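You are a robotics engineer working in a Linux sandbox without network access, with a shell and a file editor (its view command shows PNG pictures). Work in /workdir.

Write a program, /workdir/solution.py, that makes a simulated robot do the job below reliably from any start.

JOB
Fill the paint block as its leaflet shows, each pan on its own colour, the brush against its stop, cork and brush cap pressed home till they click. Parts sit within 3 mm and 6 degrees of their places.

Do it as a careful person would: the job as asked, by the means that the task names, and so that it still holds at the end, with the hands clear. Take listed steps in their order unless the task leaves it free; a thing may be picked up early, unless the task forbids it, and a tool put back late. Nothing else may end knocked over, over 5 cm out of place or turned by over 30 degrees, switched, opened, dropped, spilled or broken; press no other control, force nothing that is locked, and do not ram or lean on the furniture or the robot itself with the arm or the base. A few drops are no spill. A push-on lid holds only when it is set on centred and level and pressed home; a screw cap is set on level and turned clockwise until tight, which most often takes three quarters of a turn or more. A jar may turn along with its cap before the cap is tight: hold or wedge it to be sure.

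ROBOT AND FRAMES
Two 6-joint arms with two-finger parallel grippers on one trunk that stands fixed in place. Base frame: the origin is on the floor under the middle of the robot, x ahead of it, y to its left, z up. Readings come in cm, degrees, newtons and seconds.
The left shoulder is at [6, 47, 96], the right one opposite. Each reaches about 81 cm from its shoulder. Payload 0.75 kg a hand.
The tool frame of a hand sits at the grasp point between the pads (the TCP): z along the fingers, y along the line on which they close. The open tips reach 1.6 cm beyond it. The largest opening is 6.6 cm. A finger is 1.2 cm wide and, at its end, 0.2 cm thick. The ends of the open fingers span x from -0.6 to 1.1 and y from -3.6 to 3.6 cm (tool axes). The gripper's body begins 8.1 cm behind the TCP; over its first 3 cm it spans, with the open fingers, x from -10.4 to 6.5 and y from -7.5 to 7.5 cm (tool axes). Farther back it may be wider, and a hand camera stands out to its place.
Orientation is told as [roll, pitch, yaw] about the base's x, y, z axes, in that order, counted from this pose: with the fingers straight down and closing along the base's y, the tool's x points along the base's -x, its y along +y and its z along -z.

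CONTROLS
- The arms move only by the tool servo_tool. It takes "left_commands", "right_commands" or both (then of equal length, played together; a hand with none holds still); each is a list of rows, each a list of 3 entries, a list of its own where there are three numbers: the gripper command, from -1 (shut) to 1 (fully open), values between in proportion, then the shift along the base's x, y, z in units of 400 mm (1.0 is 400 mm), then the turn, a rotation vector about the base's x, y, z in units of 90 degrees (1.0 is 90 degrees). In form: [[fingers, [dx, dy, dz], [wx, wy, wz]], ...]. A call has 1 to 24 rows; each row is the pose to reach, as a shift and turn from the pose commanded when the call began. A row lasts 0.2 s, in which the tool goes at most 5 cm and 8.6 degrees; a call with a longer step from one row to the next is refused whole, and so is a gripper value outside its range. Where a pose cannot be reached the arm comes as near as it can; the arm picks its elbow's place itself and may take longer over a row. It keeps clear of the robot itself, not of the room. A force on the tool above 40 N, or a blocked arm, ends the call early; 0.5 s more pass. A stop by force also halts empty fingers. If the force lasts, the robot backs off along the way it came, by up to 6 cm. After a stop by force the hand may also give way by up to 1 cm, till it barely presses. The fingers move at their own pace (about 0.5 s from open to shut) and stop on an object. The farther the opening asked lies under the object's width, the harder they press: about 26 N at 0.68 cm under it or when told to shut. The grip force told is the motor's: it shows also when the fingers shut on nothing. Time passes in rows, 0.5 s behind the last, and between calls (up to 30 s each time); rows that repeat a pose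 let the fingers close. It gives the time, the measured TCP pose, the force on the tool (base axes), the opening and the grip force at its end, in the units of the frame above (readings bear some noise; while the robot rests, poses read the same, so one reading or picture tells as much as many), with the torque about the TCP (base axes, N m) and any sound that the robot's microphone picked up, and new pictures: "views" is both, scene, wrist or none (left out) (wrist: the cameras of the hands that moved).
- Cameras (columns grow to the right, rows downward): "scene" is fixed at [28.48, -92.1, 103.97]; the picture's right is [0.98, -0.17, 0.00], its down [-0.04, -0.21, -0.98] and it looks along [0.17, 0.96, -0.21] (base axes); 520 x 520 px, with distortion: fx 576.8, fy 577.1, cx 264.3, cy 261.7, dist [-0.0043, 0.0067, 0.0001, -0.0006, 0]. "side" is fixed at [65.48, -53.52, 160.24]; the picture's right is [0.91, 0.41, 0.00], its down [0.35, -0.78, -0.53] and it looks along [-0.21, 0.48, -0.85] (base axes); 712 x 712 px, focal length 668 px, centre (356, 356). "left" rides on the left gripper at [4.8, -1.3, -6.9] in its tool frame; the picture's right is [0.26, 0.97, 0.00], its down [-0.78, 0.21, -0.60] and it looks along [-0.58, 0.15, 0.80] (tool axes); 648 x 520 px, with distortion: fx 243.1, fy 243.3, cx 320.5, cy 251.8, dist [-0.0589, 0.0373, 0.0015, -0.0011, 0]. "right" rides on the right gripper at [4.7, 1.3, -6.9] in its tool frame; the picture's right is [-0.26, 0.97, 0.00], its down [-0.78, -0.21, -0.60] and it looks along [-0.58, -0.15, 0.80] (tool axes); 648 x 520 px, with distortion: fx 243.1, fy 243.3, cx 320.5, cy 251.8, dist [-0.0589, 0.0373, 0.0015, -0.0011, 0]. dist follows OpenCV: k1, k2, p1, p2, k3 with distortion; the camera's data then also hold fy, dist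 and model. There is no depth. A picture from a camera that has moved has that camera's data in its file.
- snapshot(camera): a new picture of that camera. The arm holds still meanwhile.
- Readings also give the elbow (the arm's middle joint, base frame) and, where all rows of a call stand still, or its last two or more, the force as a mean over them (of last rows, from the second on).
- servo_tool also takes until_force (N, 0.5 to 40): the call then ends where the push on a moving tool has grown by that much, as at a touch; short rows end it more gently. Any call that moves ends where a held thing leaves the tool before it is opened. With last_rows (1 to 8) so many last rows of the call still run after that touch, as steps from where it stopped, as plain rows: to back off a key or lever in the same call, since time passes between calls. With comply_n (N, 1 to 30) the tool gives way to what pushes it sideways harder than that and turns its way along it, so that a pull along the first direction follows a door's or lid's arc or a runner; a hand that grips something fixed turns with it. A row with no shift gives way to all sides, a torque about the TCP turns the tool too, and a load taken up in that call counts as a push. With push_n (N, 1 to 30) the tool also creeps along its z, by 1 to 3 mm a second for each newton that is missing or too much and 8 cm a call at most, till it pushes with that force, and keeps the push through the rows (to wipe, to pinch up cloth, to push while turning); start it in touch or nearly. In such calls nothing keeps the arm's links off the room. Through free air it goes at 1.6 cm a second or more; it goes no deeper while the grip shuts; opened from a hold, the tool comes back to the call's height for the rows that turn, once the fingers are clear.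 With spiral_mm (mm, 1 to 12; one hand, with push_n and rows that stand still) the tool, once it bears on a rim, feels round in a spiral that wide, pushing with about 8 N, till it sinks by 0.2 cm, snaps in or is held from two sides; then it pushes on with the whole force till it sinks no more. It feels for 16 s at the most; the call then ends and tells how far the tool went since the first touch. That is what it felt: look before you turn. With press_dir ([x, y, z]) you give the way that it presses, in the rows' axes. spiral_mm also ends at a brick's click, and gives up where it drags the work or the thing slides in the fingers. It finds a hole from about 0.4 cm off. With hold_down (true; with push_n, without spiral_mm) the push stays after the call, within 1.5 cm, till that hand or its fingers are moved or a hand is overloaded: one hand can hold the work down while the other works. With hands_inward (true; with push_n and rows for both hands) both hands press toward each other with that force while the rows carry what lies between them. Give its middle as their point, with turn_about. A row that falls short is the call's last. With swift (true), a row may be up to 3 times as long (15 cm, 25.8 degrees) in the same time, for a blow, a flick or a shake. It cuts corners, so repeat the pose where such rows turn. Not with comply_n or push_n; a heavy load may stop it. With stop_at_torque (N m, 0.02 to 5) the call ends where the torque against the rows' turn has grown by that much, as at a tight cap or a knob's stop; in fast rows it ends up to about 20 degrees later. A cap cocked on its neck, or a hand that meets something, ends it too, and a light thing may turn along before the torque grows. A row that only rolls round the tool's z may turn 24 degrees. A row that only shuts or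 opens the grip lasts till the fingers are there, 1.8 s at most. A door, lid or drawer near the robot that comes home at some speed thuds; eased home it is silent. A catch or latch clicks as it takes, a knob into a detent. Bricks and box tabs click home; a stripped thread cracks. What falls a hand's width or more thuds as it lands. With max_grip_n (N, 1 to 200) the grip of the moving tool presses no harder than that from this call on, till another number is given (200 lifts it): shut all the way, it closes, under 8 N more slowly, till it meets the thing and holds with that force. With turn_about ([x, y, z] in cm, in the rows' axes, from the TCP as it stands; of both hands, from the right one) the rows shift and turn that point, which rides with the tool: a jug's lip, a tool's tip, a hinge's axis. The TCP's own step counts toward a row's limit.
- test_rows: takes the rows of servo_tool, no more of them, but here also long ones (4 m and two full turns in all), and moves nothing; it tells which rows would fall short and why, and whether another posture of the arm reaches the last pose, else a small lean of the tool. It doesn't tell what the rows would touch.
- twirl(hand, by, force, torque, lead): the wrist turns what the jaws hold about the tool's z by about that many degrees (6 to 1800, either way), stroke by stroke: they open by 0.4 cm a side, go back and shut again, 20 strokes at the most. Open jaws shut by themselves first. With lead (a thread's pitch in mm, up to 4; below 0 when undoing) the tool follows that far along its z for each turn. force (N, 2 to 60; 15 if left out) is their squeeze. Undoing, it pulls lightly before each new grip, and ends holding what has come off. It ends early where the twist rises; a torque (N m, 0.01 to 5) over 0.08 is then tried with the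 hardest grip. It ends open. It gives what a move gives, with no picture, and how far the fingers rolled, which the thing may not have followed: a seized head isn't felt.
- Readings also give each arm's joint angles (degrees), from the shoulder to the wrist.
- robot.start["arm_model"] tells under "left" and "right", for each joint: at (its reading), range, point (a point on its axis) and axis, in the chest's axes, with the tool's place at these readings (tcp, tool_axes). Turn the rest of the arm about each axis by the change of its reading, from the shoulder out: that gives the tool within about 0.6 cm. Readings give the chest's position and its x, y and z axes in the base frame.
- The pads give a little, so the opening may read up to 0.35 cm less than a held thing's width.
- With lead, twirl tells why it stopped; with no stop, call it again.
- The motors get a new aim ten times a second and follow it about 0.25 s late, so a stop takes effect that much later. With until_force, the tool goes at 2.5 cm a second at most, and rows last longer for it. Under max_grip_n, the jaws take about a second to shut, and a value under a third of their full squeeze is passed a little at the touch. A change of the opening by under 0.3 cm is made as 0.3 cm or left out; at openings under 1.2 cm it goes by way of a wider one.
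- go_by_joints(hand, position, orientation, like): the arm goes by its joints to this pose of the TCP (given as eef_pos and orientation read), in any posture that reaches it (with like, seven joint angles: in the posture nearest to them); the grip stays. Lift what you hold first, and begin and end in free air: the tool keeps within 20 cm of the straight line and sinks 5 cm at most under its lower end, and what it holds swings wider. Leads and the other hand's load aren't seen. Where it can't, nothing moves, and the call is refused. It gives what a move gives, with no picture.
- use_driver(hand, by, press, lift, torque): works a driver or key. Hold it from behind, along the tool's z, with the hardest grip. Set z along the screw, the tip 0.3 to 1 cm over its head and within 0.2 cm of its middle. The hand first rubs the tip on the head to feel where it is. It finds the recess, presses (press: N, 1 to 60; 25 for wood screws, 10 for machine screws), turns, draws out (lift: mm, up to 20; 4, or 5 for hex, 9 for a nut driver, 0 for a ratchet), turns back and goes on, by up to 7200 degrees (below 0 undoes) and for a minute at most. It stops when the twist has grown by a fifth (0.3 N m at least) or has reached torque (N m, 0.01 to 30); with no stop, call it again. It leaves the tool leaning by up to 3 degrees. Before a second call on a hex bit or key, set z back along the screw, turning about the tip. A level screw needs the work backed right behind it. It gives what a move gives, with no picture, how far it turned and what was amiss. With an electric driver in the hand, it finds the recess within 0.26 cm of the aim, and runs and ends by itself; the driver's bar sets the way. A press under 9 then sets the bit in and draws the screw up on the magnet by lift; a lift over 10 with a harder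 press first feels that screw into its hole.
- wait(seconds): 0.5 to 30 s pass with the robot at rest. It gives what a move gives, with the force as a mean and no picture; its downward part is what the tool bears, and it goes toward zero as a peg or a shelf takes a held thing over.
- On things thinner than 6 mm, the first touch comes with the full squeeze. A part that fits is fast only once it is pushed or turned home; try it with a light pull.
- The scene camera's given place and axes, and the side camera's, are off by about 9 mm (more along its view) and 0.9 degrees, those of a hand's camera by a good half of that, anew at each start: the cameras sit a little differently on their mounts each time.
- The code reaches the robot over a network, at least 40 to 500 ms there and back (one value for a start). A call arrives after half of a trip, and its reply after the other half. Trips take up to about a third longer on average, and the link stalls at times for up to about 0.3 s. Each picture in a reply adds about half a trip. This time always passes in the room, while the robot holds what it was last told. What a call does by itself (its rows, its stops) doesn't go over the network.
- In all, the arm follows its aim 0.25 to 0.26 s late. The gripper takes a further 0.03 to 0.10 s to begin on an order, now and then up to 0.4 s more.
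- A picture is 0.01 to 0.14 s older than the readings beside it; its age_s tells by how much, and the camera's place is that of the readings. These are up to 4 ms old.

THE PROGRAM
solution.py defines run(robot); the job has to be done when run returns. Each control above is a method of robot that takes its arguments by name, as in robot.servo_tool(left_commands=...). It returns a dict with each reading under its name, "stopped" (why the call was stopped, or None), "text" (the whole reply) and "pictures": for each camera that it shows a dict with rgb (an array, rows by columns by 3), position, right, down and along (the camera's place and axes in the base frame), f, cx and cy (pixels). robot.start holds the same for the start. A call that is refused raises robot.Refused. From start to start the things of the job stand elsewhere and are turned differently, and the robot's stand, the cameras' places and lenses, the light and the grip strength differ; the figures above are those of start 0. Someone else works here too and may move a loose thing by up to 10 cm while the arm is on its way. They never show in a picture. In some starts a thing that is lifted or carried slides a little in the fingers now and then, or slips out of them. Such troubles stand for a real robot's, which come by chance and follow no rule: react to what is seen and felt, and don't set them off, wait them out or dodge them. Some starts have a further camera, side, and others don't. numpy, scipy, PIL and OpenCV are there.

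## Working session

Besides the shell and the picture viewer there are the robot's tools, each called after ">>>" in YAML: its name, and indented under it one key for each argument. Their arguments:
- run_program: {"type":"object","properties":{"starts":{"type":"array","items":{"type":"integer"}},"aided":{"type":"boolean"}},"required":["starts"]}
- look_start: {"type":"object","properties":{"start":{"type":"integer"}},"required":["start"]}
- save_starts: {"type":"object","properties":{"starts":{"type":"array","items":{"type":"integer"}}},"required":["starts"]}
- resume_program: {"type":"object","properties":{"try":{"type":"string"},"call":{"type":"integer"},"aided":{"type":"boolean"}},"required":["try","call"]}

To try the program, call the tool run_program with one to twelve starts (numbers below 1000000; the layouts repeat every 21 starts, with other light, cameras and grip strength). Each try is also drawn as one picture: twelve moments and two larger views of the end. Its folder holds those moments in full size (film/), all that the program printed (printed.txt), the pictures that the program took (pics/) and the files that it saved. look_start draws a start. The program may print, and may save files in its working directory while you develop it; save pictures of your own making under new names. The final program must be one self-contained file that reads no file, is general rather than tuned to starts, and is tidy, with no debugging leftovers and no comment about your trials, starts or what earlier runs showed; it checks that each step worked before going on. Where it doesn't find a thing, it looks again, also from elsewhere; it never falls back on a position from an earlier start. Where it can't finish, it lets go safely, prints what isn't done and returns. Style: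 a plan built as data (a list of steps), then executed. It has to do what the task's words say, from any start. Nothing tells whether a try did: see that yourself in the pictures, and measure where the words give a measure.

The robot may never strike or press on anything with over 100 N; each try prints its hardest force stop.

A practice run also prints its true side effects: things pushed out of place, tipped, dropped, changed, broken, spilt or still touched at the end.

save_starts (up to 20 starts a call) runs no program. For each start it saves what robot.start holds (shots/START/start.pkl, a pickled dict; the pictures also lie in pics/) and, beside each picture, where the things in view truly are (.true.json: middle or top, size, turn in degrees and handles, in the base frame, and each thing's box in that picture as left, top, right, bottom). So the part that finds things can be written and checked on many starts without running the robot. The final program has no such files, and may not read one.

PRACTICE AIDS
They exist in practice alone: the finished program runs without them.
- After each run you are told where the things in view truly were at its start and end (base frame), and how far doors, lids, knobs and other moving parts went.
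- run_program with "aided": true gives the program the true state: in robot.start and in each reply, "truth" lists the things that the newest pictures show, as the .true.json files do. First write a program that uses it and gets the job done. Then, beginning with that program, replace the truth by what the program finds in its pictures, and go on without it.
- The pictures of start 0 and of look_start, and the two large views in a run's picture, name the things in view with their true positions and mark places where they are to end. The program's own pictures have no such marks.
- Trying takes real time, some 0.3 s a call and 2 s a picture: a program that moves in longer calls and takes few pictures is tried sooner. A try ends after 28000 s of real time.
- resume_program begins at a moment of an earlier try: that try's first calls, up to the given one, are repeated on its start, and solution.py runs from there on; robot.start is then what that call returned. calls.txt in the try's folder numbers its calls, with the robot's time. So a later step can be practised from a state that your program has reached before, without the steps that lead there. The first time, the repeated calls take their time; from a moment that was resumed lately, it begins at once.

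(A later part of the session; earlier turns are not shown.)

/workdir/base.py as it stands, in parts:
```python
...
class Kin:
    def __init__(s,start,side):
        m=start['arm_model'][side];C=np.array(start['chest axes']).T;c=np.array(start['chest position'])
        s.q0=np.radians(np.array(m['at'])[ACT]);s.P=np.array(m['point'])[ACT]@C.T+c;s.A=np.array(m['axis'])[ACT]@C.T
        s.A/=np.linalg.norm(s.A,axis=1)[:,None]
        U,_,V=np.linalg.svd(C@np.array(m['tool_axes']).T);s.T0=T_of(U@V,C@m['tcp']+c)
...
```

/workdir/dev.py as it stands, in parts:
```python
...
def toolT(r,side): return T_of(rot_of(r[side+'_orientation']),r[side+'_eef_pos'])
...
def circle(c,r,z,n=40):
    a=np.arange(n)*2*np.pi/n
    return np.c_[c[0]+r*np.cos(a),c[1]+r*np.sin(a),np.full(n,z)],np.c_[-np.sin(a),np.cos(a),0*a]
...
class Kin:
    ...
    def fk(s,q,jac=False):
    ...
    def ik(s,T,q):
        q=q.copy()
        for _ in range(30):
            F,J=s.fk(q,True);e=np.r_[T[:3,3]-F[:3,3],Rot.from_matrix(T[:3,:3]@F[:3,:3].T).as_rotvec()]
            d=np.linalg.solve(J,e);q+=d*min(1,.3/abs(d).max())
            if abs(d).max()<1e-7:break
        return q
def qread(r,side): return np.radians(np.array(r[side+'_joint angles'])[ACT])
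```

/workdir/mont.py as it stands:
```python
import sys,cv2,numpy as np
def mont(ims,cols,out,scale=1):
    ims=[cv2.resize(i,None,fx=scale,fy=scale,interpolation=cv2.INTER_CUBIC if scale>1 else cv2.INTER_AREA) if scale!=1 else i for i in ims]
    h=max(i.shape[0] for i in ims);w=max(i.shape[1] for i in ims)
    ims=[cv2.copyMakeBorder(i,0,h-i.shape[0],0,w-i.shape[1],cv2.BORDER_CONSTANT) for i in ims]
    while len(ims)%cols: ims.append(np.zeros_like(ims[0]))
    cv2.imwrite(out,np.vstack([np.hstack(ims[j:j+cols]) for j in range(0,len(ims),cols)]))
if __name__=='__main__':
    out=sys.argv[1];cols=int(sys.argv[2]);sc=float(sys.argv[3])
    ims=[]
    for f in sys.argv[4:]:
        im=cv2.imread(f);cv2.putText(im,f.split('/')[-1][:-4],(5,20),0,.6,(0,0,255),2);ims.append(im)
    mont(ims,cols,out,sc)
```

>>> run_program:
  starts: [1,2]
  aided: true

```text
start 1: the program ran to its end; ended at 397 s after 214 calls; force stops 0; side effects: none; picture: runs/004_start1/film.png
truly, at the start (base frame, cm): paint block middle [56.9, 0.5, 75.3], turned -91.0 degrees; yellow paint pan middle [55.4, 24.9, 74.8], turned 116.0 degrees; orange paint pan middle [58.1, 34.0, 74.8], turned -97.0 degrees; red paint pan middle [49.5, 24.0, 74.8], turned 52.0 degrees; pink paint pan middle [60.8, 17.5, 74.8], turned -88.0 degrees; purple paint pan middle [41.8, 34.5, 74.8], turned 74.0 degrees; blue paint pan middle [67.2, 28.4, 74.8], turned -102.0 degrees; green paint pan middle [39.3, 9.0, 74.8], turned -91.0 degrees; brown paint pan middle [43.4, 15.4, 74.8], turned 12.0 degrees; black paint pan middle [46.9, 32.5, 74.8], turned -91.0 degrees; teal water pot middle [63.7, -16.7, 76.1], turned 148.0 degrees; white mixing dish middle [68.2, -27.0, 74.9], turned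 -29.0 degrees; pocket brush middle [42.3, -16.7, 75.2], turned -14.0 degrees; cork stopper middle [43.3, -28.5, 75.1], turned 99.0 degrees; brass brush cap middle [51.5, -15.0, 74.6], turned 65.0 degrees; brush rest middle [42.7, -15.2, 74.6], turned -104.0 degrees
truly, at the end (base frame, cm): paint block middle [56.9, 0.5, 75.3], turned -91.0 degrees; yellow paint pan middle [55.4, 24.9, 74.8], turned 116.0 degrees; orange paint pan middle [58.1, 34.0, 74.8], turned -97.0 degrees; red paint pan middle [49.5, 24.0, 74.8], turned 52.0 degrees; pink paint pan middle [60.8, 17.5, 74.8], turned -88.0 degrees; purple paint pan middle [41.8, 34.5, 74.8], turned 74.0 degrees; blue paint pan middle [67.2, 28.4, 74.8], turned -102.0 degrees; green paint pan middle [39.3, 9.0, 74.8], turned -91.0 degrees; brown paint pan middle [43.4, 15.4, 74.8], turned 12.0 degrees; black paint pan middle [46.9, 32.5, 74.8], turned -91.0 degrees; teal water pot middle [63.7, -16.7, 76.1], turned 148.0 degrees; white mixing dish middle [68.2, -27.0, 74.9], turned -29.0 degrees; pocket brush middle [42.3, -16.7, 75.2], turned -14.0 degrees; cork stopper middle [43.3, -28.5, 75.1], turned 99.0 degrees; brass brush cap middle [51.5, -15.0, 74.6], turned 65.0 degrees; iris leaf quill middle [28.2, 54.4, 75.2], turned 0.0 degrees

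start 2: the program ran to its end; ended at 338 s after 214 calls; force stops 0; side effects: none; picture: runs/004_start2/film.png
truly, at the start (base frame, cm): paint block middle [54.9, 2.8, 75.3], turned -97.0 degrees; yellow paint pan middle [64.8, 24.2, 74.8], turned -123.0 degrees; orange paint pan middle [58.7, 31.1, 74.8], turned -81.0 degrees; red paint pan middle [59.4, 16.9, 74.8], turned -11.0 degrees; pink paint pan middle [64.6, 17.5, 74.8], turned -90.0 degrees; purple paint pan middle [40.1, 30.2, 74.8], turned -93.0 degrees; blue paint pan middle [53.2, 27.2, 74.8], turned -100.0 degrees; green paint pan middle [52.2, 17.9, 74.8], turned -171.0 degrees; brown paint pan middle [39.8, 14.4, 74.8], turned -54.0 degrees; black paint pan middle [40.6, 21.2, 74.8], turned 78.0 degrees; teal water pot middle [41.2, 4.5, 76.1], turned -1.0 degrees; white mixing dish middle [54.1, -17.2, 74.9], turned -109.0 degrees; pocket brush middle [45.2, -17.3, 75.2], turned 28.0 degrees; cork stopper middle [60.9, -28.6, 75.1], turned 19.0 degrees; brass brush cap middle [43.7, -28.1, 74.6], turned -133.0 degrees; brush rest middle [44.6, -16.0, 74.6], turned -62.0 degrees
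truly, at the end (base frame, cm): paint block middle [54.9, 2.8, 75.3], turned -97.0 degrees; yellow paint pan middle [64.8, 24.2, 74.8], turned -123.0 degrees; orange paint pan middle [58.7, 31.1, 74.8], turned -81.0 degrees; red paint pan middle [59.4, 16.9, 74.8], turned -11.0 degrees; pink paint pan middle [64.6, 17.5, 74.8], turned -90.0 degrees; purple paint pan middle [40.1, 30.2, 74.8], turned -93.0 degrees; blue paint pan middle [53.2, 27.2, 74.8], turned -100.0 degrees; green paint pan middle [52.2, 17.9, 74.8], turned -171.0 degrees; brown paint pan middle [39.8, 14.4, 74.8], turned -54.0 degrees; black paint pan middle [40.6, 21.2, 74.8], turned 78.0 degrees; teal water pot middle [41.2, 4.5, 76.1], turned -1.0 degrees; white mixing dish middle [54.1, -17.2, 74.9], turned -109.0 degrees; pocket brush middle [45.2, -17.3, 75.2], turned 28.0 degrees; cork stopper middle [60.9, -28.6, 75.1], turned 19.0 degrees; brass brush cap middle [43.7, -28.1, 74.6], turned -133.0 degrees; raw ink stick middle [44.7, -49.5, 74.6], turned -95.0 degrees
```

```bash
cd /workdir; cat runs/004_start1/printed.txt | head; cat > e8.py <<'EOF'
from dev import *
np.set_printoptions(precision=2,suppress=True,linewidth=200)
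st,LOG=pickle.load(open('runs/004_start1/log.pkl','rb'))
side='left';K=Kin(st,side);qp=K.q0
for s,tag,qc,r in LOG:
    if s!=side:continue
    q=qread(r,side)
    qq=K.ik(toolT(r,side),q)
    J=K.fk(q,True)[1].copy();J[:3]/=100
    tau=J.T@np.r_[r[side+'_contact_force'],r[side+'_torque']]
    if tag=='pose':print('e',np.degrees(qc-q),'dq',np.round(np.degrees(q-qp)),'tau',tau)
    elif tag: 
        j=int(tag[1]);print(tag,'%.2f %.2f e %.2f tau %.2f'%(np.degrees(qc[j]),np.degrees(q[j]),np.degrees(qc[j]-q[j]),tau[j]),end=' | ' )
    qp=q
EOF
python3 e8.py
```

```text
e [ 0.15  0.68 -1.34 -2.07 -0.15  2.31] dq [ -2.  29. -16.   2. -34.  -2.] tau [-0.36  0.12  1.09 -0.09  0.66 -0.03]
e [ 0.3   0.42 -1.23 -0.79  0.46  0.63] dq [  3.   4. -16.  -1.  25.   2.] tau [ 0.08  0.45  1.33  0.01  0.72 -0.  ]
e [ 0.34 -1.06 -0.63 -0.69  0.48  0.73] dq [ 5. -1.  1. -0.  9. -0.] tau [-0.04  0.06 -1.63  0.02 -1.28  0.02]
e [ 0.38  0.53 -1.4  -0.57  0.73  0.65] dq [  4.  15. -21.  -7.   4.  30.] tau [-0.13  0.49  1.55  0.11  1.06  0.03]
e [ 0.31  0.51 -1.68 -0.39  0.71 -0.07] dq [  2.   4. -20.   6.  17. -29.] tau [-0.08  1.19  1.99 -0.04  1.48  0.03]
e [ 0.16 -1.23 -0.32 -0.99  0.    0.83] dq [-13. -25.  44.   1. -31.  -1.] tau [-0.03 -0.09 -1.23  0.   -0.73  0.04]
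e [ 0.33  1.12 -2.93 -0.89  1.64  0.63] dq [ 14.  22. -42.  -0.  23.   0.] tau [-0.21  0.61  1.67 -0.09  1.4  -0.02]
e [ 0.36 -1.47  0.08 -0.88 -0.75  0.7 ] dq [ -8. -16.  35.  11. -16. -34.] tau [-0.08  0.22 -1.38  0.01 -1.   -0.03]
e [ 0.46  0.45 -1.54 -1.08  0.44  1.13] dq [  7.  19. -31. -11.   0.  33.] tau [0.54 0.18 1.35 0.18 1.21 0.03]
e [ 0.26  0.3  -1.68 -0.89  0.82  0.53] dq [-3.  1. -7. -0. 12.  1.] tau [-0.06  1.23  1.48 -0.01  0.91  0.02]
e [ 0.12 -1.25 -0.74 -1.38  0.31  1.62] dq [ -6. -15.  44.   0. -34.  -1.] tau [ 0.06  0.76 -1.13 -0.02 -0.8  -0.02]
e [ 0.44  0.39 -1.65 -0.88  0.6   0.83] dq [  5.  16. -44.  -0.  25.   1.] tau [ 0.66  0.29  1.44  0.08  1.31 -0.07]
e [ 0.45 -0.82 -1.01 -0.49  0.73  0.97] dq [  2. -32.  56. -22. -17.  43.] tau [ 0.06  0.68 -0.66  0.   -0.52  0.03]
e [-0.12  0.71 -1.92 -0.59  0.78  0.33] dq [ -0.  30. -40.  21.  11. -43.] tau [0.29 0.72 1.63 0.06 1.05 0.  ]
e [ 0.11  0.7  -1.75 -0.89  0.7   0.63] dq [ -3.   6. -16.   0.   6.  -0.] tau [ 0.27  0.64  1.53  0.04  1.22 -0.  ]
e [ 0.2  -0.58 -2.32 -0.26  1.56  0.17] dq [ -7. -13.  28.  -9.  -3.  32.] tau [-0.13  0.19 -1.31 -0.07 -1.12  0.  ]
e [ 0.49  0.8  -2.3  -0.89  0.95  0.64] dq [  5.   9. -27.   9.   9. -32.] tau [ 0.22  0.74  1.82  0.05  1.5  -0.  ]
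e [ 0.34 -1.18 -0.87 -1.38  0.45  1.53] dq [ -6. -24.  42.   0. -24.  -1.] tau [ 0.35  0.41 -0.93  0.04 -0.66 -0.03]
e [ 0.49  0.51 -0.42 -1.52 -0.61  1.46] dq [  1.   1.   7.  22.  -3. -45.] tau [-0.31 -0.49 -0.23 -0.02 -0.    0.02]
e [ 0.21  0.8  -1.66 -0.17  1.19  0.34] dq [  8.   1.  -4. -30.  13.  77.] tau [-0.06  0.14  0.99  0.05  0.56  0.01]
e [ 0.32  0.88 -2.63 -0.49  1.2   0.53] dq [  1.  23. -44.   7.   7. -31.] tau [ 0.18  0.7   1.6  -0.01  1.22 -0.05]
e [ 0.54 -0.93 -1.52 -0.98  1.03  1.02] dq [  1. -12.  30.   0. -12.  -1.] tau [-0.67  0.15 -1.48 -0.19 -1.03 -0.  ]
e [-0.18 -0.8  -1.71  0.23  0.72 -0.21] dq [ -1.  -2.  -8. -13.  23.  59.] tau [ 0.17  0.8   0.33  0.12 -0.15 -0.02]
e [ 0.05  0.81 -1.87  0.1   0.52  0.01] dq [-3.  3. -1. -4. -5.  3.] tau [-0.13 -0.18  0.98  0.06  0.97  0.01]
e [ 0.14 -0.99 -0.93 -0.69  0.64  0.53] dq [ -4. -10.  22.  16.  -9. -61.] tau [ 0.19 -0.56 -1.97  0.03 -1.1  -0.01]
e [ 0.42  0.76 -1.65 -0.8   0.71  0.43] dq [  3.   5. -21.   0.  19.   0.] tau [-0.19  0.57  1.55 -0.01  1.    0.02]
e [ 0.09  0.49 -1.46 -0.59  0.02  0.23] dq [  3.  11.  -8.  -0. -14.   0.] tau [ 0.07  0.46  1.44 -0.02  1.12 -0.03]
j0 43.99 43.70 e 0.29 tau 0.19 | j0 44.59 44.50 e 0.09 tau -0.03 | j0 45.19 44.90 e 0.29 tau -0.00 | j0 44.89 44.90 e -0.01 tau 0.41 | j0 44.59 44.60 e -0.01 tau 0.59 | j0 44.29 44.40 e -0.11 tau -0.08 | j0 43.99 43.90 e 0.09 tau 0.15 | j0 43.69 43.50 e 0.19 tau 0.05 | j0 43.39 43.30 e 0.09 tau 0.48 | j0 43.09 42.90 e 0.19 tau 0.61 | j0 42.79 42.60 e 0.19 tau -0.47 | j0 43.09 42.60 e 0.49 tau -0.12 | j0 43.39 42.90 e 0.49 tau 0.32 | j1 49.69 49.20 e 0.49 tau 0.39 | j1 50.89 50.30 e 0.59 tau 0.22 | j1 52.09 51.20 e 0.89 tau -0.38 | j1 51.49 51.20 e 0.29 tau -0.56 | j1 50.89 51.20 e -0.31 tau 0.91 | j1 50.29 51.20 e -0.91 tau -0.15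 | j1 49.69 50.60 e -0.91 tau 0.19 | j1 49.09 50.30 e -1.21 tau 1.59 | j1 48.49 49.40 e -0.91 tau 0.24 | j1 47.89 49.00 e -1.11 tau 1.38 | j1 47.29 48.40 e -1.11 tau 0.64 | j1 47.89 48.30 e -0.41 tau -0.21 | j1 48.49 48.30 e 0.19 tau 0.28 | j2 58.74 60.30 e -1.56 tau -0.14 | j2 60.24 61.80 e -1.56 tau -1.29 | j2 61.74 62.70 e -0.96 tau -0.75 | j2 60.99 62.20 e -1.21 tau 1.45 | j2 60.24 61.70 e -1.46 tau -0.24 | j2 59.49 60.40 e -0.91 tau 1.28 | j2 58.74 60.10 e -1.36 tau 0.73 | j2 57.99 59.30 e -1.31 tau 0.88 | j2 57.24 59.20 e -1.96 tau 0.90 | j2 56.49 58.00 e -1.51 tau 1.30 | j2 55.74 57.90 e -2.16 tau 0.83 | j2 56.49 57.90 e -1.41 tau -0.13 | j2 57.24 58.40 e -1.16 tau -0.18 | j3 2.51 2.90 e -0.39 tau -0.08 | j3 5.01 5.70 e -0.69 tau -0.10 | j3 7.51 8.00 e -0.49 tau -0.15 | j3 6.26 7.20 e -0.94 tau -0.17 | j3 5.01 5.90 e -0.89 tau 0.05 | j3 3.76 4.70 e -0.94 tau 0.06 | j3 2.51 3.20 e -0.69 tau 0.16 | j3 1.26 2.20 e -0.94 tau -0.14 | j3 0.01 1.00 e -0.99 tau 0.00 | j3 -1.24 -0.60 e -0.64 tau 0.08 | j3 -2.49 -1.40 e -1.09 tau 0.09 | j3 -1.24 -0.70 e -0.54 tau -0.17 | j3 0.01 0.30 e -0.29 tau 0.01 | j4 61.82 60.50 e 1.32 tau -0.69 | j4 64.32 63.00 e 1.32 tau -0.63 | j4 66.82 65.50 e 1.32 tau -0.47 | j4 65.57 65.30 e 0.27 tau 0.85 | j4 64.32 63.70 e 0.62 tau -0.10 | j4 63.07 62.40 e 0.67 tau -0.43 | j4 61.82 61.50 e 0.32 tau -0.47 | j4 60.57 59.90 e 0.67 tau -0.04 | j4 59.32 58.70 e 0.62 tau 0.43 | j4 58.07 57.80 e 0.27 tau 0.84 | j4 56.82 56.80 e 0.02 tau 0.66 | j4 58.07 57.00 e 1.07 tau -0.50 | j4 59.32 58.10 e 1.22 tau -0.36 | j5 2.43 1.60 e 0.83 tau -0.04 | j5 4.93 4.30 e 0.63 tau -0.01 | j5 7.43 6.80 e 0.63 tau 0.03 | j5 6.18 6.10 e 0.08 tau 0.01 | j5 4.93 4.60 e 0.33 tau -0.02 | j5 3.68 3.10 e 0.58 tau -0.04 | j5 2.43 2.30 e 0.13 tau 0.06 | j5 1.18 0.80 e 0.38 tau -0.02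 | j5 -0.07 -0.70 e 0.63 tau 0.00 | j5 -1.32 -1.60 e 0.28 tau 0.03 | j5 -2.57 -3.10 e 0.53 tau 0.01 | j5 -1.32 -2.10 e 0.78 tau -0.04 | j5 -0.07 -0.80 e 0.73 tau 0.02 | 
```

```bash
mkdir -p /workdir/src; cd /workdir; cat > src/a_geometry.py <<'EOF'
import cv2
import numpy as np
from scipy.optimize import linear_sum_assignment
from scipy.spatial.transform import Rotation

inv = np.linalg.inv
norm = np.linalg.norm
UP = np.array([0.0, 0.0, 1.0])


# ---------------------------------------------------------------- geometry (cm, radians)

def unit(v):
    return np.asarray(v, float) / np.maximum(norm(v, axis=-1, keepdims=True), 1e-12)


def turn(vector):
    return cv2.Rodrigues(np.asarray(vector, float))[0]


def turn_vector(rotation):
    return Rotation.from_matrix(rotation[:3, :3]).as_rotvec()


def frame(rotation=np.eye(3), origin=(0, 0, 0)):
    pose = np.eye(4)
    pose[:3, :3] = rotation
    pose[:3, 3] = origin
    return pose


def flat(x, y, z, yaw=0.0):
    return frame(turn(UP * yaw), (x, y, z))


def shifted(pose, shift):
    return frame(pose[:3, :3], pose[:3, 3] + shift)


def carry(pose, points):
    return np.asarray(points, float) @ pose[:3, :3].T + pose[:3, 3]


def nudged(pose, step):
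    """The pose after a shift and a turn about its origin, both in the parent's axes."""
    return frame(turn(step[3:]) @ pose[:3, :3], pose[:3, 3] + step[:3])


def gap(pose, other):
    """The step that nudges `pose` onto `other`."""
    return np.r_[other[:3, 3] - pose[:3, 3], turn_vector(other[:3, :3] @ pose[:3, :3].T)]


def heading(vector):
    return np.arctan2(vector[1], vector[0])


def along(angle):
    return np.array([np.cos(angle), np.sin(angle), 0.0])


def wrap(angle):
    return (angle + np.pi) % (2 * np.pi) - np.pi


def angle_between(a, b):
    return np.arccos(np.clip(unit(a) @ unit(b), -1, 1))


def swing(a, b):
    """The smallest rotation that takes direction a to direction b."""
    return turn(unit(np.cross(a, b)) * angle_between(a, b))


def ring(count):
    angles = np.arange(count) * 2 * np.pi / count
    return np.c_[np.cos(angles), np.sin(angles), np.zeros(count)]


def box_corners(low, high):
    return np.array([[x, y, z] for x in (low[0], high[0]) for y in (low[1], high[1])
                     for z in (low[2], high[2])], float)
EOF
cat > src/b_kit.py <<'EOF'
# ---------------------------------------------------------------- the kit, as its leaflet shows it

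TABLE = 74.0
BLOCK_HALF = np.array([10.0, 8.2])
BLOCK_HEIGHT = 1.6
WELL_DEPTH = 0.7
PAINT = {"red": (200, 55, 50), "orange": (240, 125, 50), "yellow": (245, 205, 60),
         "blue": (65, 95, 175), "purple": (125, 75, 150), "pink": (245, 150, 160),
         "black": (55, 52, 54), "brown": (125, 80, 55), "green": (75, 145, 65)}
# Wells in the block's frame, whose origin is the middle of its top: x, y, radius.
WELLS = {name: (1.6 - 4.4 * (i % 3), 5.6 - 4.4 * (i // 3), 1.45) for i, name in enumerate(PAINT)}
WELLS.update(dish=(6.6, -1.6, 2.45), pot=(6.6, 5.0, 2.05))
WOOD = np.array([250.0, 205.0, 140.0])
CLOTH = np.array([160.0, 183.0, 200.0])
EOF
cat > src/c_vision.py <<'EOF'
# ---------------------------------------------------------------- pictures and edge fitting

class View:
    """A picture with its lens, its camera's pose and a mask of what is hidden in it."""

    def __init__(self, data):
        self.rgb = np.asarray(data["rgb"], np.float32)
        self.smooth = cv2.GaussianBlur(self.rgb, (0, 0), 0.7)
        self.focal = np.array([data["f"], data.get("fy", data["f"])])
        self.centre = np.array([data["cx"], data["cy"]])
        self.dist = np.array(data.get("dist", np.zeros(5)), float)
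        u, _, v = np.linalg.svd(np.array([data["right"], data["down"], data["along"]]).T)
        self.pose = frame(u @ v, data["position"])
        self.hidden = np.zeros(self.rgb.shape[:2], np.uint8)

    def project(self, points):
        """Pixels of points given in the camera's frame."""
        xy = np.clip(points[..., :2] / np.maximum(points[..., 2:], 0.3), -2.5, 2.5)
        x, y = xy[..., 0], xy[..., 1]
        k1, k2, p1, p2, k3 = self.dist
        r2 = x * x + y * y
        radial = 1 + r2 * (k1 + r2 * (k2 + r2 * k3))
        bent = np.stack([x * radial + 2 * p1 * x * y + p2 * (r2 + 2 * x * x),
                         y * radial + 2 * p2 * x * y + p1 * (r2 + 2 * y * y)], -1)
        return bent * self.focal + self.centre

    def pixels(self, world_points):
        return self.project(carry(inv(self.pose), world_points))

    def clear(self, pixels, mask=None):
        """Which pixels lie inside the picture and are not hidden."""
        height, width = self.hidden.shape
        u, v = np.rint(pixels[..., 0]).astype(int), np.rint(pixels[..., 1]).astype(int)
        inside = (u > 2) & (u < width - 3) & (v > 2) & (v < height - 3)
        hidden = self.hidden if mask is None else self.hidden | mask
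        return inside & (hidden[np.clip(v, 0, height - 1), np.clip(u, 0, width - 1)] == 0)

    def cover(self, hulls, margin=3):
        """A mask of the convex bodies whose corners are given in the camera's frame."""
        mask = np.zeros_like(self.hidden)
        for points in hulls:
            if (points[:, 2] > 0.5).any():
                outline = cv2.convexHull(np.rint(self.project(points)).astype(np.int32))
                cv2.fillConvexPoly(mask, outline, 1)
        return cv2.dilate(mask, np.ones((2 * margin + 1,) * 2, np.uint8))

    def from_above(self, low, high, height, step):
        """The plane at `height` as a map (rows along x, columns along y), and where it was seen."""
        x, y = np.meshgrid(np.arange(low[0], high[0], step), np.arange(low[1], high[1], step), indexing="ij")
        pixels = self.pixels(np.stack([x, y, np.full(x.shape, height)], -1))
        return sample(self.smooth, pixels), self.clear(pixels)


def sample(image, pixels):
    grid = pixels.astype(np.float32).reshape(len(pixels), -1, 2)
    values = cv2.remap(image, grid, None, cv2.INTER_LINEAR, borderMode=cv2.BORDER_REPLICATE)
    return values.reshape(pixels.shape[:-1] + image.shape[2:])


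# An edge table has one row for each point on a body's outline: the point, the outline's direction,
# a direction across it, and the way the colour changes going across (zeros where any change will do).

def edges(points, tangents, across, change):
    return np.hstack([np.broadcast_to(part, np.shape(points))
                      for part in (points, tangents, across, unit(change))])


def circle_edges(centre, radius, change, count=32, across=None):
    out = ring(count)
    return edges(centre + radius * out, np.cross(UP, out), out if across is None else across, change)


def line_edges(start, end, across, change, count):
    share = (np.arange(count)[:, None] + 0.5) / count
    start, end = np.asarray(start, float), np.asarray(end, float)
    return edges(start + (end - start) * share, unit(end - start), across, change)


def drawn(view, pose, table):
    """Where an edge table falls in the picture: pixels and normals."""
    points = carry(pose, table[:, :3])
    pixels = view.project(points)
    tangents = unit(view.project(points + 0.01 * table[:, 3:6] @ pose[:3, :3].T) - pixels)
    across = view.project(points + 0.01 * table[:, 6:9] @ pose[:3, :3].T) - pixels
    normals = np.c_[-tangents[:, 1], tangents[:, 0]]
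    return pixels, normals * np.where((normals * across).sum(1) < 0, -1, 1)[:, None]


def strength(slopes, change):
    """How well colour slopes (..., point, rgb) agree with the expected changes."""
    return np.where(change.any(1), (slopes * change).sum(-1), norm(slopes, axis=-1))


def find_edges(view, pixels, normals, change, reach):
    """The offset along each normal of the best edge within reach, and whether there is one."""
    offsets = np.arange(-reach - 1, reach + 1.01, 0.5)
    profile = sample(view.smooth, pixels + normals * offsets[:, None, None])
    slope = strength(profile[2:] - profile[:-2], change)
    middle = offsets[2:-2, None]
    peaks = (slope[1:-1] >= slope[:-2]) & (slope[1:-1] > slope[2:]) & (slope[1:-1] > 6)
    merit = peaks * np.minimum(slope[1:-1], 40) * np.exp(-(middle / reach) ** 2)
    best, each = merit.argmax(0), np.arange(len(pixels))
    before, peak, after = slope[best, each], slope[best + 1, each], slope[best + 2, each]
    between = 0.25 * (before - after) / np.minimum(before - 2 * peak + after, -1e-6)
    return middle[best, 0] + np.clip(between, -0.5, 0.5), peaks[best, each]


def best_of(view, poses, table, mask=None, blur=1.5):
    """The pose (camera's frame) among `poses` at which the picture shows the edges best."""
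    image = cv2.GaussianBlur(view.rgb, (0, 0), blur)
    normals = drawn(view, poses[len(poses) // 2], table)[1]
    pixels = view.project(table[:, :3] @ poses[:, :3, :3].transpose(0, 2, 1) + poses[:, None, :3, 3])
    slopes = sample(image, pixels + blur * normals) - sample(image, pixels - blur * normals)
    merit = np.clip(strength(slopes, table[:, 9:]), -15, 45) - 5
    return poses[(merit * view.clear(pixels, mask)).sum(1).argmax()]


class Fit:
    """A body's pose in a camera's frame, fitted to the edges of a picture.

    `outline` gives the edge table for an eye at a point of the body's frame. `spread` has a column
    for each way in which the body may lie off `expected`, as long as its usual amount.
    """

    def __init__(self, view, outline, expected, spread, reaches, start=None, mask=None):
        self.pose = expected if start is None else start
        self.share, self.count, self.covariance = 0.0, 0, spread @ spread.T
        amounts = np.linalg.lstsq(spread, gap(expected, self.pose), rcond=None)[0]
        for reach in reaches:
            table = outline(inv(self.pose)[:3, 3])
            pixels, normals = drawn(view, self.pose, table)
            shown = view.clear(pixels, mask)
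            if shown.sum() < 10:
                self.share, self.count = 0.0, 0
                return
            table, pixels, normals = table[shown], pixels[shown], normals[shown]
            offsets, found = find_edges(view, pixels, normals, table[:, 9:], reach)
            marks = pixels + normals * offsets[:, None]

            def misses(a):
                pose = nudged(expected, spread @ a)
                return ((view.project(carry(pose, table[:, :3])) - marks) * normals).sum(1)

            for _ in range(3):
                miss = misses(amounts)
                slopes = np.array([(misses(amounts + 0.01 * e) - miss) / 0.01 for e in np.eye(len(amounts))])
                noise = 0.2 * reach
                weights = found / (noise ** 2 + miss ** 2) / 2
                normal = (slopes * weights) @ slopes.T + np.eye(len(amounts))
                amounts = amounts - np.linalg.solve(normal, (slopes * weights) @ miss + amounts)
            self.pose = nudged(expected, spread @ amounts)
            self.count = int((found & (abs(misses(amounts)) < 0.8)).sum())
            self.share = self.count / len(table)
            self.covariance = spread @ inv(normal) @ spread.T


def spread_of(axes, shifts, turns):
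    """Freedom to shift along and turn about the columns of `axes` (cm and degrees)."""
    spread = np.zeros((6, 6))
    spread[:3, :3] = axes * shifts
    spread[3:, 3:] = axes * np.radians(turns)
    return spread


def swept(pose, axes, reaches, steps):
    """The pose shifted over a grid along the columns of `axes`."""
    lines = [np.arange(-np.ceil(r / s), np.ceil(r / s) + 1) * s for r, s in zip(reaches, steps)]
    shifts = np.stack(np.meshgrid(*lines), -1).reshape(-1, len(lines)) @ axes.T
    poses = np.tile(pose, (len(shifts), 1, 1))
    poses[:, :3, 3] += shifts
    return poses


# ---------------------------------------------------------------- outlines

BRIGHTER = np.ones(3)
ANY = np.zeros(3)


def finger_corners(opening):
    """For each finger: a point up its back, the two corners of its tip, a point up its far edge."""
    corners = np.array([[1.26, 1.12, -0.84], [0.76, 0.06, 1.66], [-0.24, 0.01, 1.56], [-1.62, 0.38, -2.44]])
    return [(corners + (0, opening / 2, 0)) * (1, side, 1) for side in (-1, 1)]


def finger_outline(opening):
    table = []
    for side, (back, near, far, edge) in zip((-1, 1), finger_corners(opening)):
        table += [line_edges(back, near + 0.08 * (back - near), (1, 0, 1), BRIGHTER, 20),
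                  line_edges(near + 0.15 * (far - near), far + 0.15 * (near - far), (0, -side, 1), BRIGHTER, 10),
                  line_edges(far + 0.05 * (edge - far), edge, (-1, -side, 0), BRIGHTER, 20)]
    return np.vstack(table)


def block_outline(eye, filled=()):
    corners = np.array([[-1, -1, 0], [1, -1, 0], [1, 1, 0], [-1, 1, 0]]) * np.r_[BLOCK_HALF, 0]
    table = [line_edges(a, b, np.cross(b - a, UP), (-1, -0.3, 0.2), 40)
             for a, b in zip(corners, np.roll(corners, -1, 0))]
    for name, (x, y, radius) in WELLS.items():
        if name in filled:
            continue
        centre = np.array([x, y, 0])
        rim = circle_edges(centre, radius - 0.015, BRIGHTER, int(20 * radius))
        table.append(rim[((eye - rim[:, :3]) * rim[:, 6:9]).sum(1) < 0])
        if name in PAINT:
            disc = circle_edges(centre - 0.68 * UP, 0.97, 0.75 * WOOD - PAINT[name], 16)
            exits = disc[:, :3] + (eye - disc[:, :3]) * 0.68 / (eye[2] + 0.68)
            table.append(disc[norm(exits - centre, axis=1) < radius - 0.2])
    return np.vstack(table)
EOF
cat > lib.py <<'EOF'
import glob,pickle,json,time,sys
for _f in sorted(glob.glob('/workdir/src/*.py')):
    exec(compile(open(_f).read(),_f,'exec'))
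from mont import mont
np.set_printoptions(precision=2,suppress=True,linewidth=200)
def dg(x): return np.r_[x[:3],np.degrees(x[3:])]
def truth_of(i): return {t['name']:t for f in glob.glob(f'/workdir/shots/{i}/pics/*.true.json') for t in json.load(open(f))['things']}
def overlay(view,items,scale=1,crop=None):
    im=np.clip(view.rgb,0,255).astype(np.uint8)[:,:,::-1]
    x0,y0,x1,y1=crop or (0,0,im.shape[1],im.shape[0])
    x0=max(0,int(x0));y0=max(0,int(y0))
    im=cv2.resize(im[y0:int(y1),x0:int(x1)],None,fx=scale,fy=scale,interpolation=cv2.INTER_CUBIC)
    for pose,table,col in items:
        px=view.project(carry(pose,table[:,:3]))
        for u in px[view.clear(px)]: cv2.circle(im,tuple(np.round((u-[x0,y0]+.5)*scale-.5).astype(int)),1,col,-1)
    return im
EOF
cat > e9.py <<'EOF'
from lib import *
from base import Kin,qread,toolT
MOUNT={'right':frame(turn(np.radians([-25.684,-33.357,100.79])),[4.79,1.26,-6.92]),'left':frame(turn(np.radians([-31.164,-23.965,72.429])),[4.79,-1.22,-6.93])}
def calib(view,side,w):
    e=inv(MOUNT[side]);tab=finger_outline(w)
    s=best_of(view,swept(e,np.eye(3),[1.3,1.3,2],[.12,.12,.25]),tab)
    f=Fit(view,lambda eye:tab,e,spread_of(np.eye(3),[.5,.5,.7],[.3]*3),[5,3,2,2],s)
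    return f
def fmask(view,M,w):
    for c in finger_corners(w):
        p=view.project(carry(inv(M),c))
        poly=np.array([p[1]+unit(p[0]-p[1])*700,p[1],p[2],p[2]+unit(p[3]-p[2])*700])
        cv2.fillPoly(view.hidden,[np.rint(poly).astype(np.int32)],1)
    view.hidden=cv2.dilate(view.hidden,np.ones((9,9),np.uint8))
out=[]
for run,i in(('004_start1',1),('004_start2',2)):
    st,LOG=pickle.load(open(f'runs/{run}/log.pkl','rb'))
    b=truth_of(i)['paint block'];B=flat(*b['centre'][:2],75.6,np.radians(b['yaw']))
    for side in('left','right'):
        K=Kin(st,side);M=None;E=None;ims=[]
        for s,tag,qc,r in LOG:
            if s!=side or not r.get('pictures'):continue
            v=View(r['pictures'][side])
            if M is None:
                f=calib(v,side,6.61);M=inv(f.pose);print(side,f.share,dg(gap(MOUNT[side],M)))
            fmask(v,M,6.61)
            tool=v.pose@inv(MOUNT[side]);q=K.ik(tool,qread(r,side))
            e=inv(tool@M)@B
            t0=time.time()
            cands=np.array([frame(turn(np.radians([a,b_,c])))@e for a in np.arange(-7,7.1,1) for b_ in np.arange(-7,7.1,1) for c in (-6,-3,0,3,6)]) if E is None else np.array([frame(turn(np.radians([a,b_,0])))@E@e for a in np.arange(-5,5.1,.7) for b_ in np.arange(-5,5.1,.7)])
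            s0=best_of(v,cands,block_outline(inv(e)[:3,3]),blur=2.5)
            f=Fit(v,block_outline,s0,spread_of(np.eye(3),[2]*3,[5]*3),[10,8,6,4,3,2,2])
            if f.share>.6:E=f.pose@inv(e)
            true=B@inv(f.pose)@inv(M)
            out.append((i,side,tag,qc,q,tool,true,f.share,f.count))
            if tag=='pose':
                if f.share<.7: print(round(f.share,2),f.count,dg(gap(tool,true)),np.sqrt(np.diag(f.covariance))[:3],round(time.time()-t0,2))
                ims.append(overlay(v,[(f.pose,block_outline(inv(f.pose)[:3,3]),(0,0,255))]))
        if i==1 and side=='left':mont(ims[:6],3,'my/a.png')
pickle.dump(out,open('my/cal.pkl','wb'))
print(np.array([o[7] for o in out]).round(2))
EOF
time python3 e9.py
```

```text
left 0.92 [ 0.29 -0.03  0.85 -0.21  0.11 -0.41]
right 1.0 [-0.02 -0.32  0.07 -0.03 -0.12  0.05]
left 0.95 [ 0.8  -0.45 -0.97 -0.41  0.08  0.13]
0.31 85 [-1.15  1.55  0.94 -4.38  6.34  4.64] [0.02 0.01 0.04] 0.06
right 0.96 [-0.21 -0.35 -0.07 -0.02  0.53 -0.16]
[0.96 0.97 0.97 0.97 0.99 0.98 1.   0.99 0.98 0.99 0.98 0.99 0.97 0.98 0.97 0.99 0.99 0.98 0.98 0.95 0.98 0.99 0.97 0.98 0.97 0.98 0.99 0.99 0.99 0.98 0.98 0.99 0.99 0.99 1.   0.99 0.99 0.99 1.
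 0.99 0.99 0.99 0.99 0.99 0.99 0.99 1.   1.   0.99 0.99 1.   1.   0.99 1.   0.99 1.   0.99 1.   0.99 1.   1.   0.99 0.99 1.   0.99 1.   0.97 0.98 0.98 0.98 1.   0.98 0.98 0.97 0.99 0.77 0.99 0.97
 0.98 0.97 0.98 0.96 0.98 0.99 0.97 0.98 0.98 0.97 0.97 0.97 0.98 0.97 0.97 0.96 0.97 0.97 0.97 0.99 0.99 0.99 0.99 0.99 1.   0.98 0.99 0.99 1.   1.   0.98 0.96 0.96 0.99 0.98 0.99 0.99 0.31 1.
 0.96 0.97 0.99 1.   1.   1.   1.   1.   1.   1.   1.   1.   0.99 0.98 0.99 1.   1.   1.   1.   1.   1.   1.   1.   1.   1.   1.   0.99 0.99 1.   0.99 0.99 0.98 0.99 0.99 0.99 0.99 0.99 1.   1.
 1.   1.   1.   0.98 0.98 0.98 0.97 0.97 0.97 0.98 1.   0.98 0.94 0.97 0.98 0.97 0.99 0.98 0.96 0.97 0.98 1.   0.96 0.98 0.98 0.98 0.96 0.98 0.99 0.96]
real	0m16.753s
user	0m15.527s
sys	0m0.920s
```

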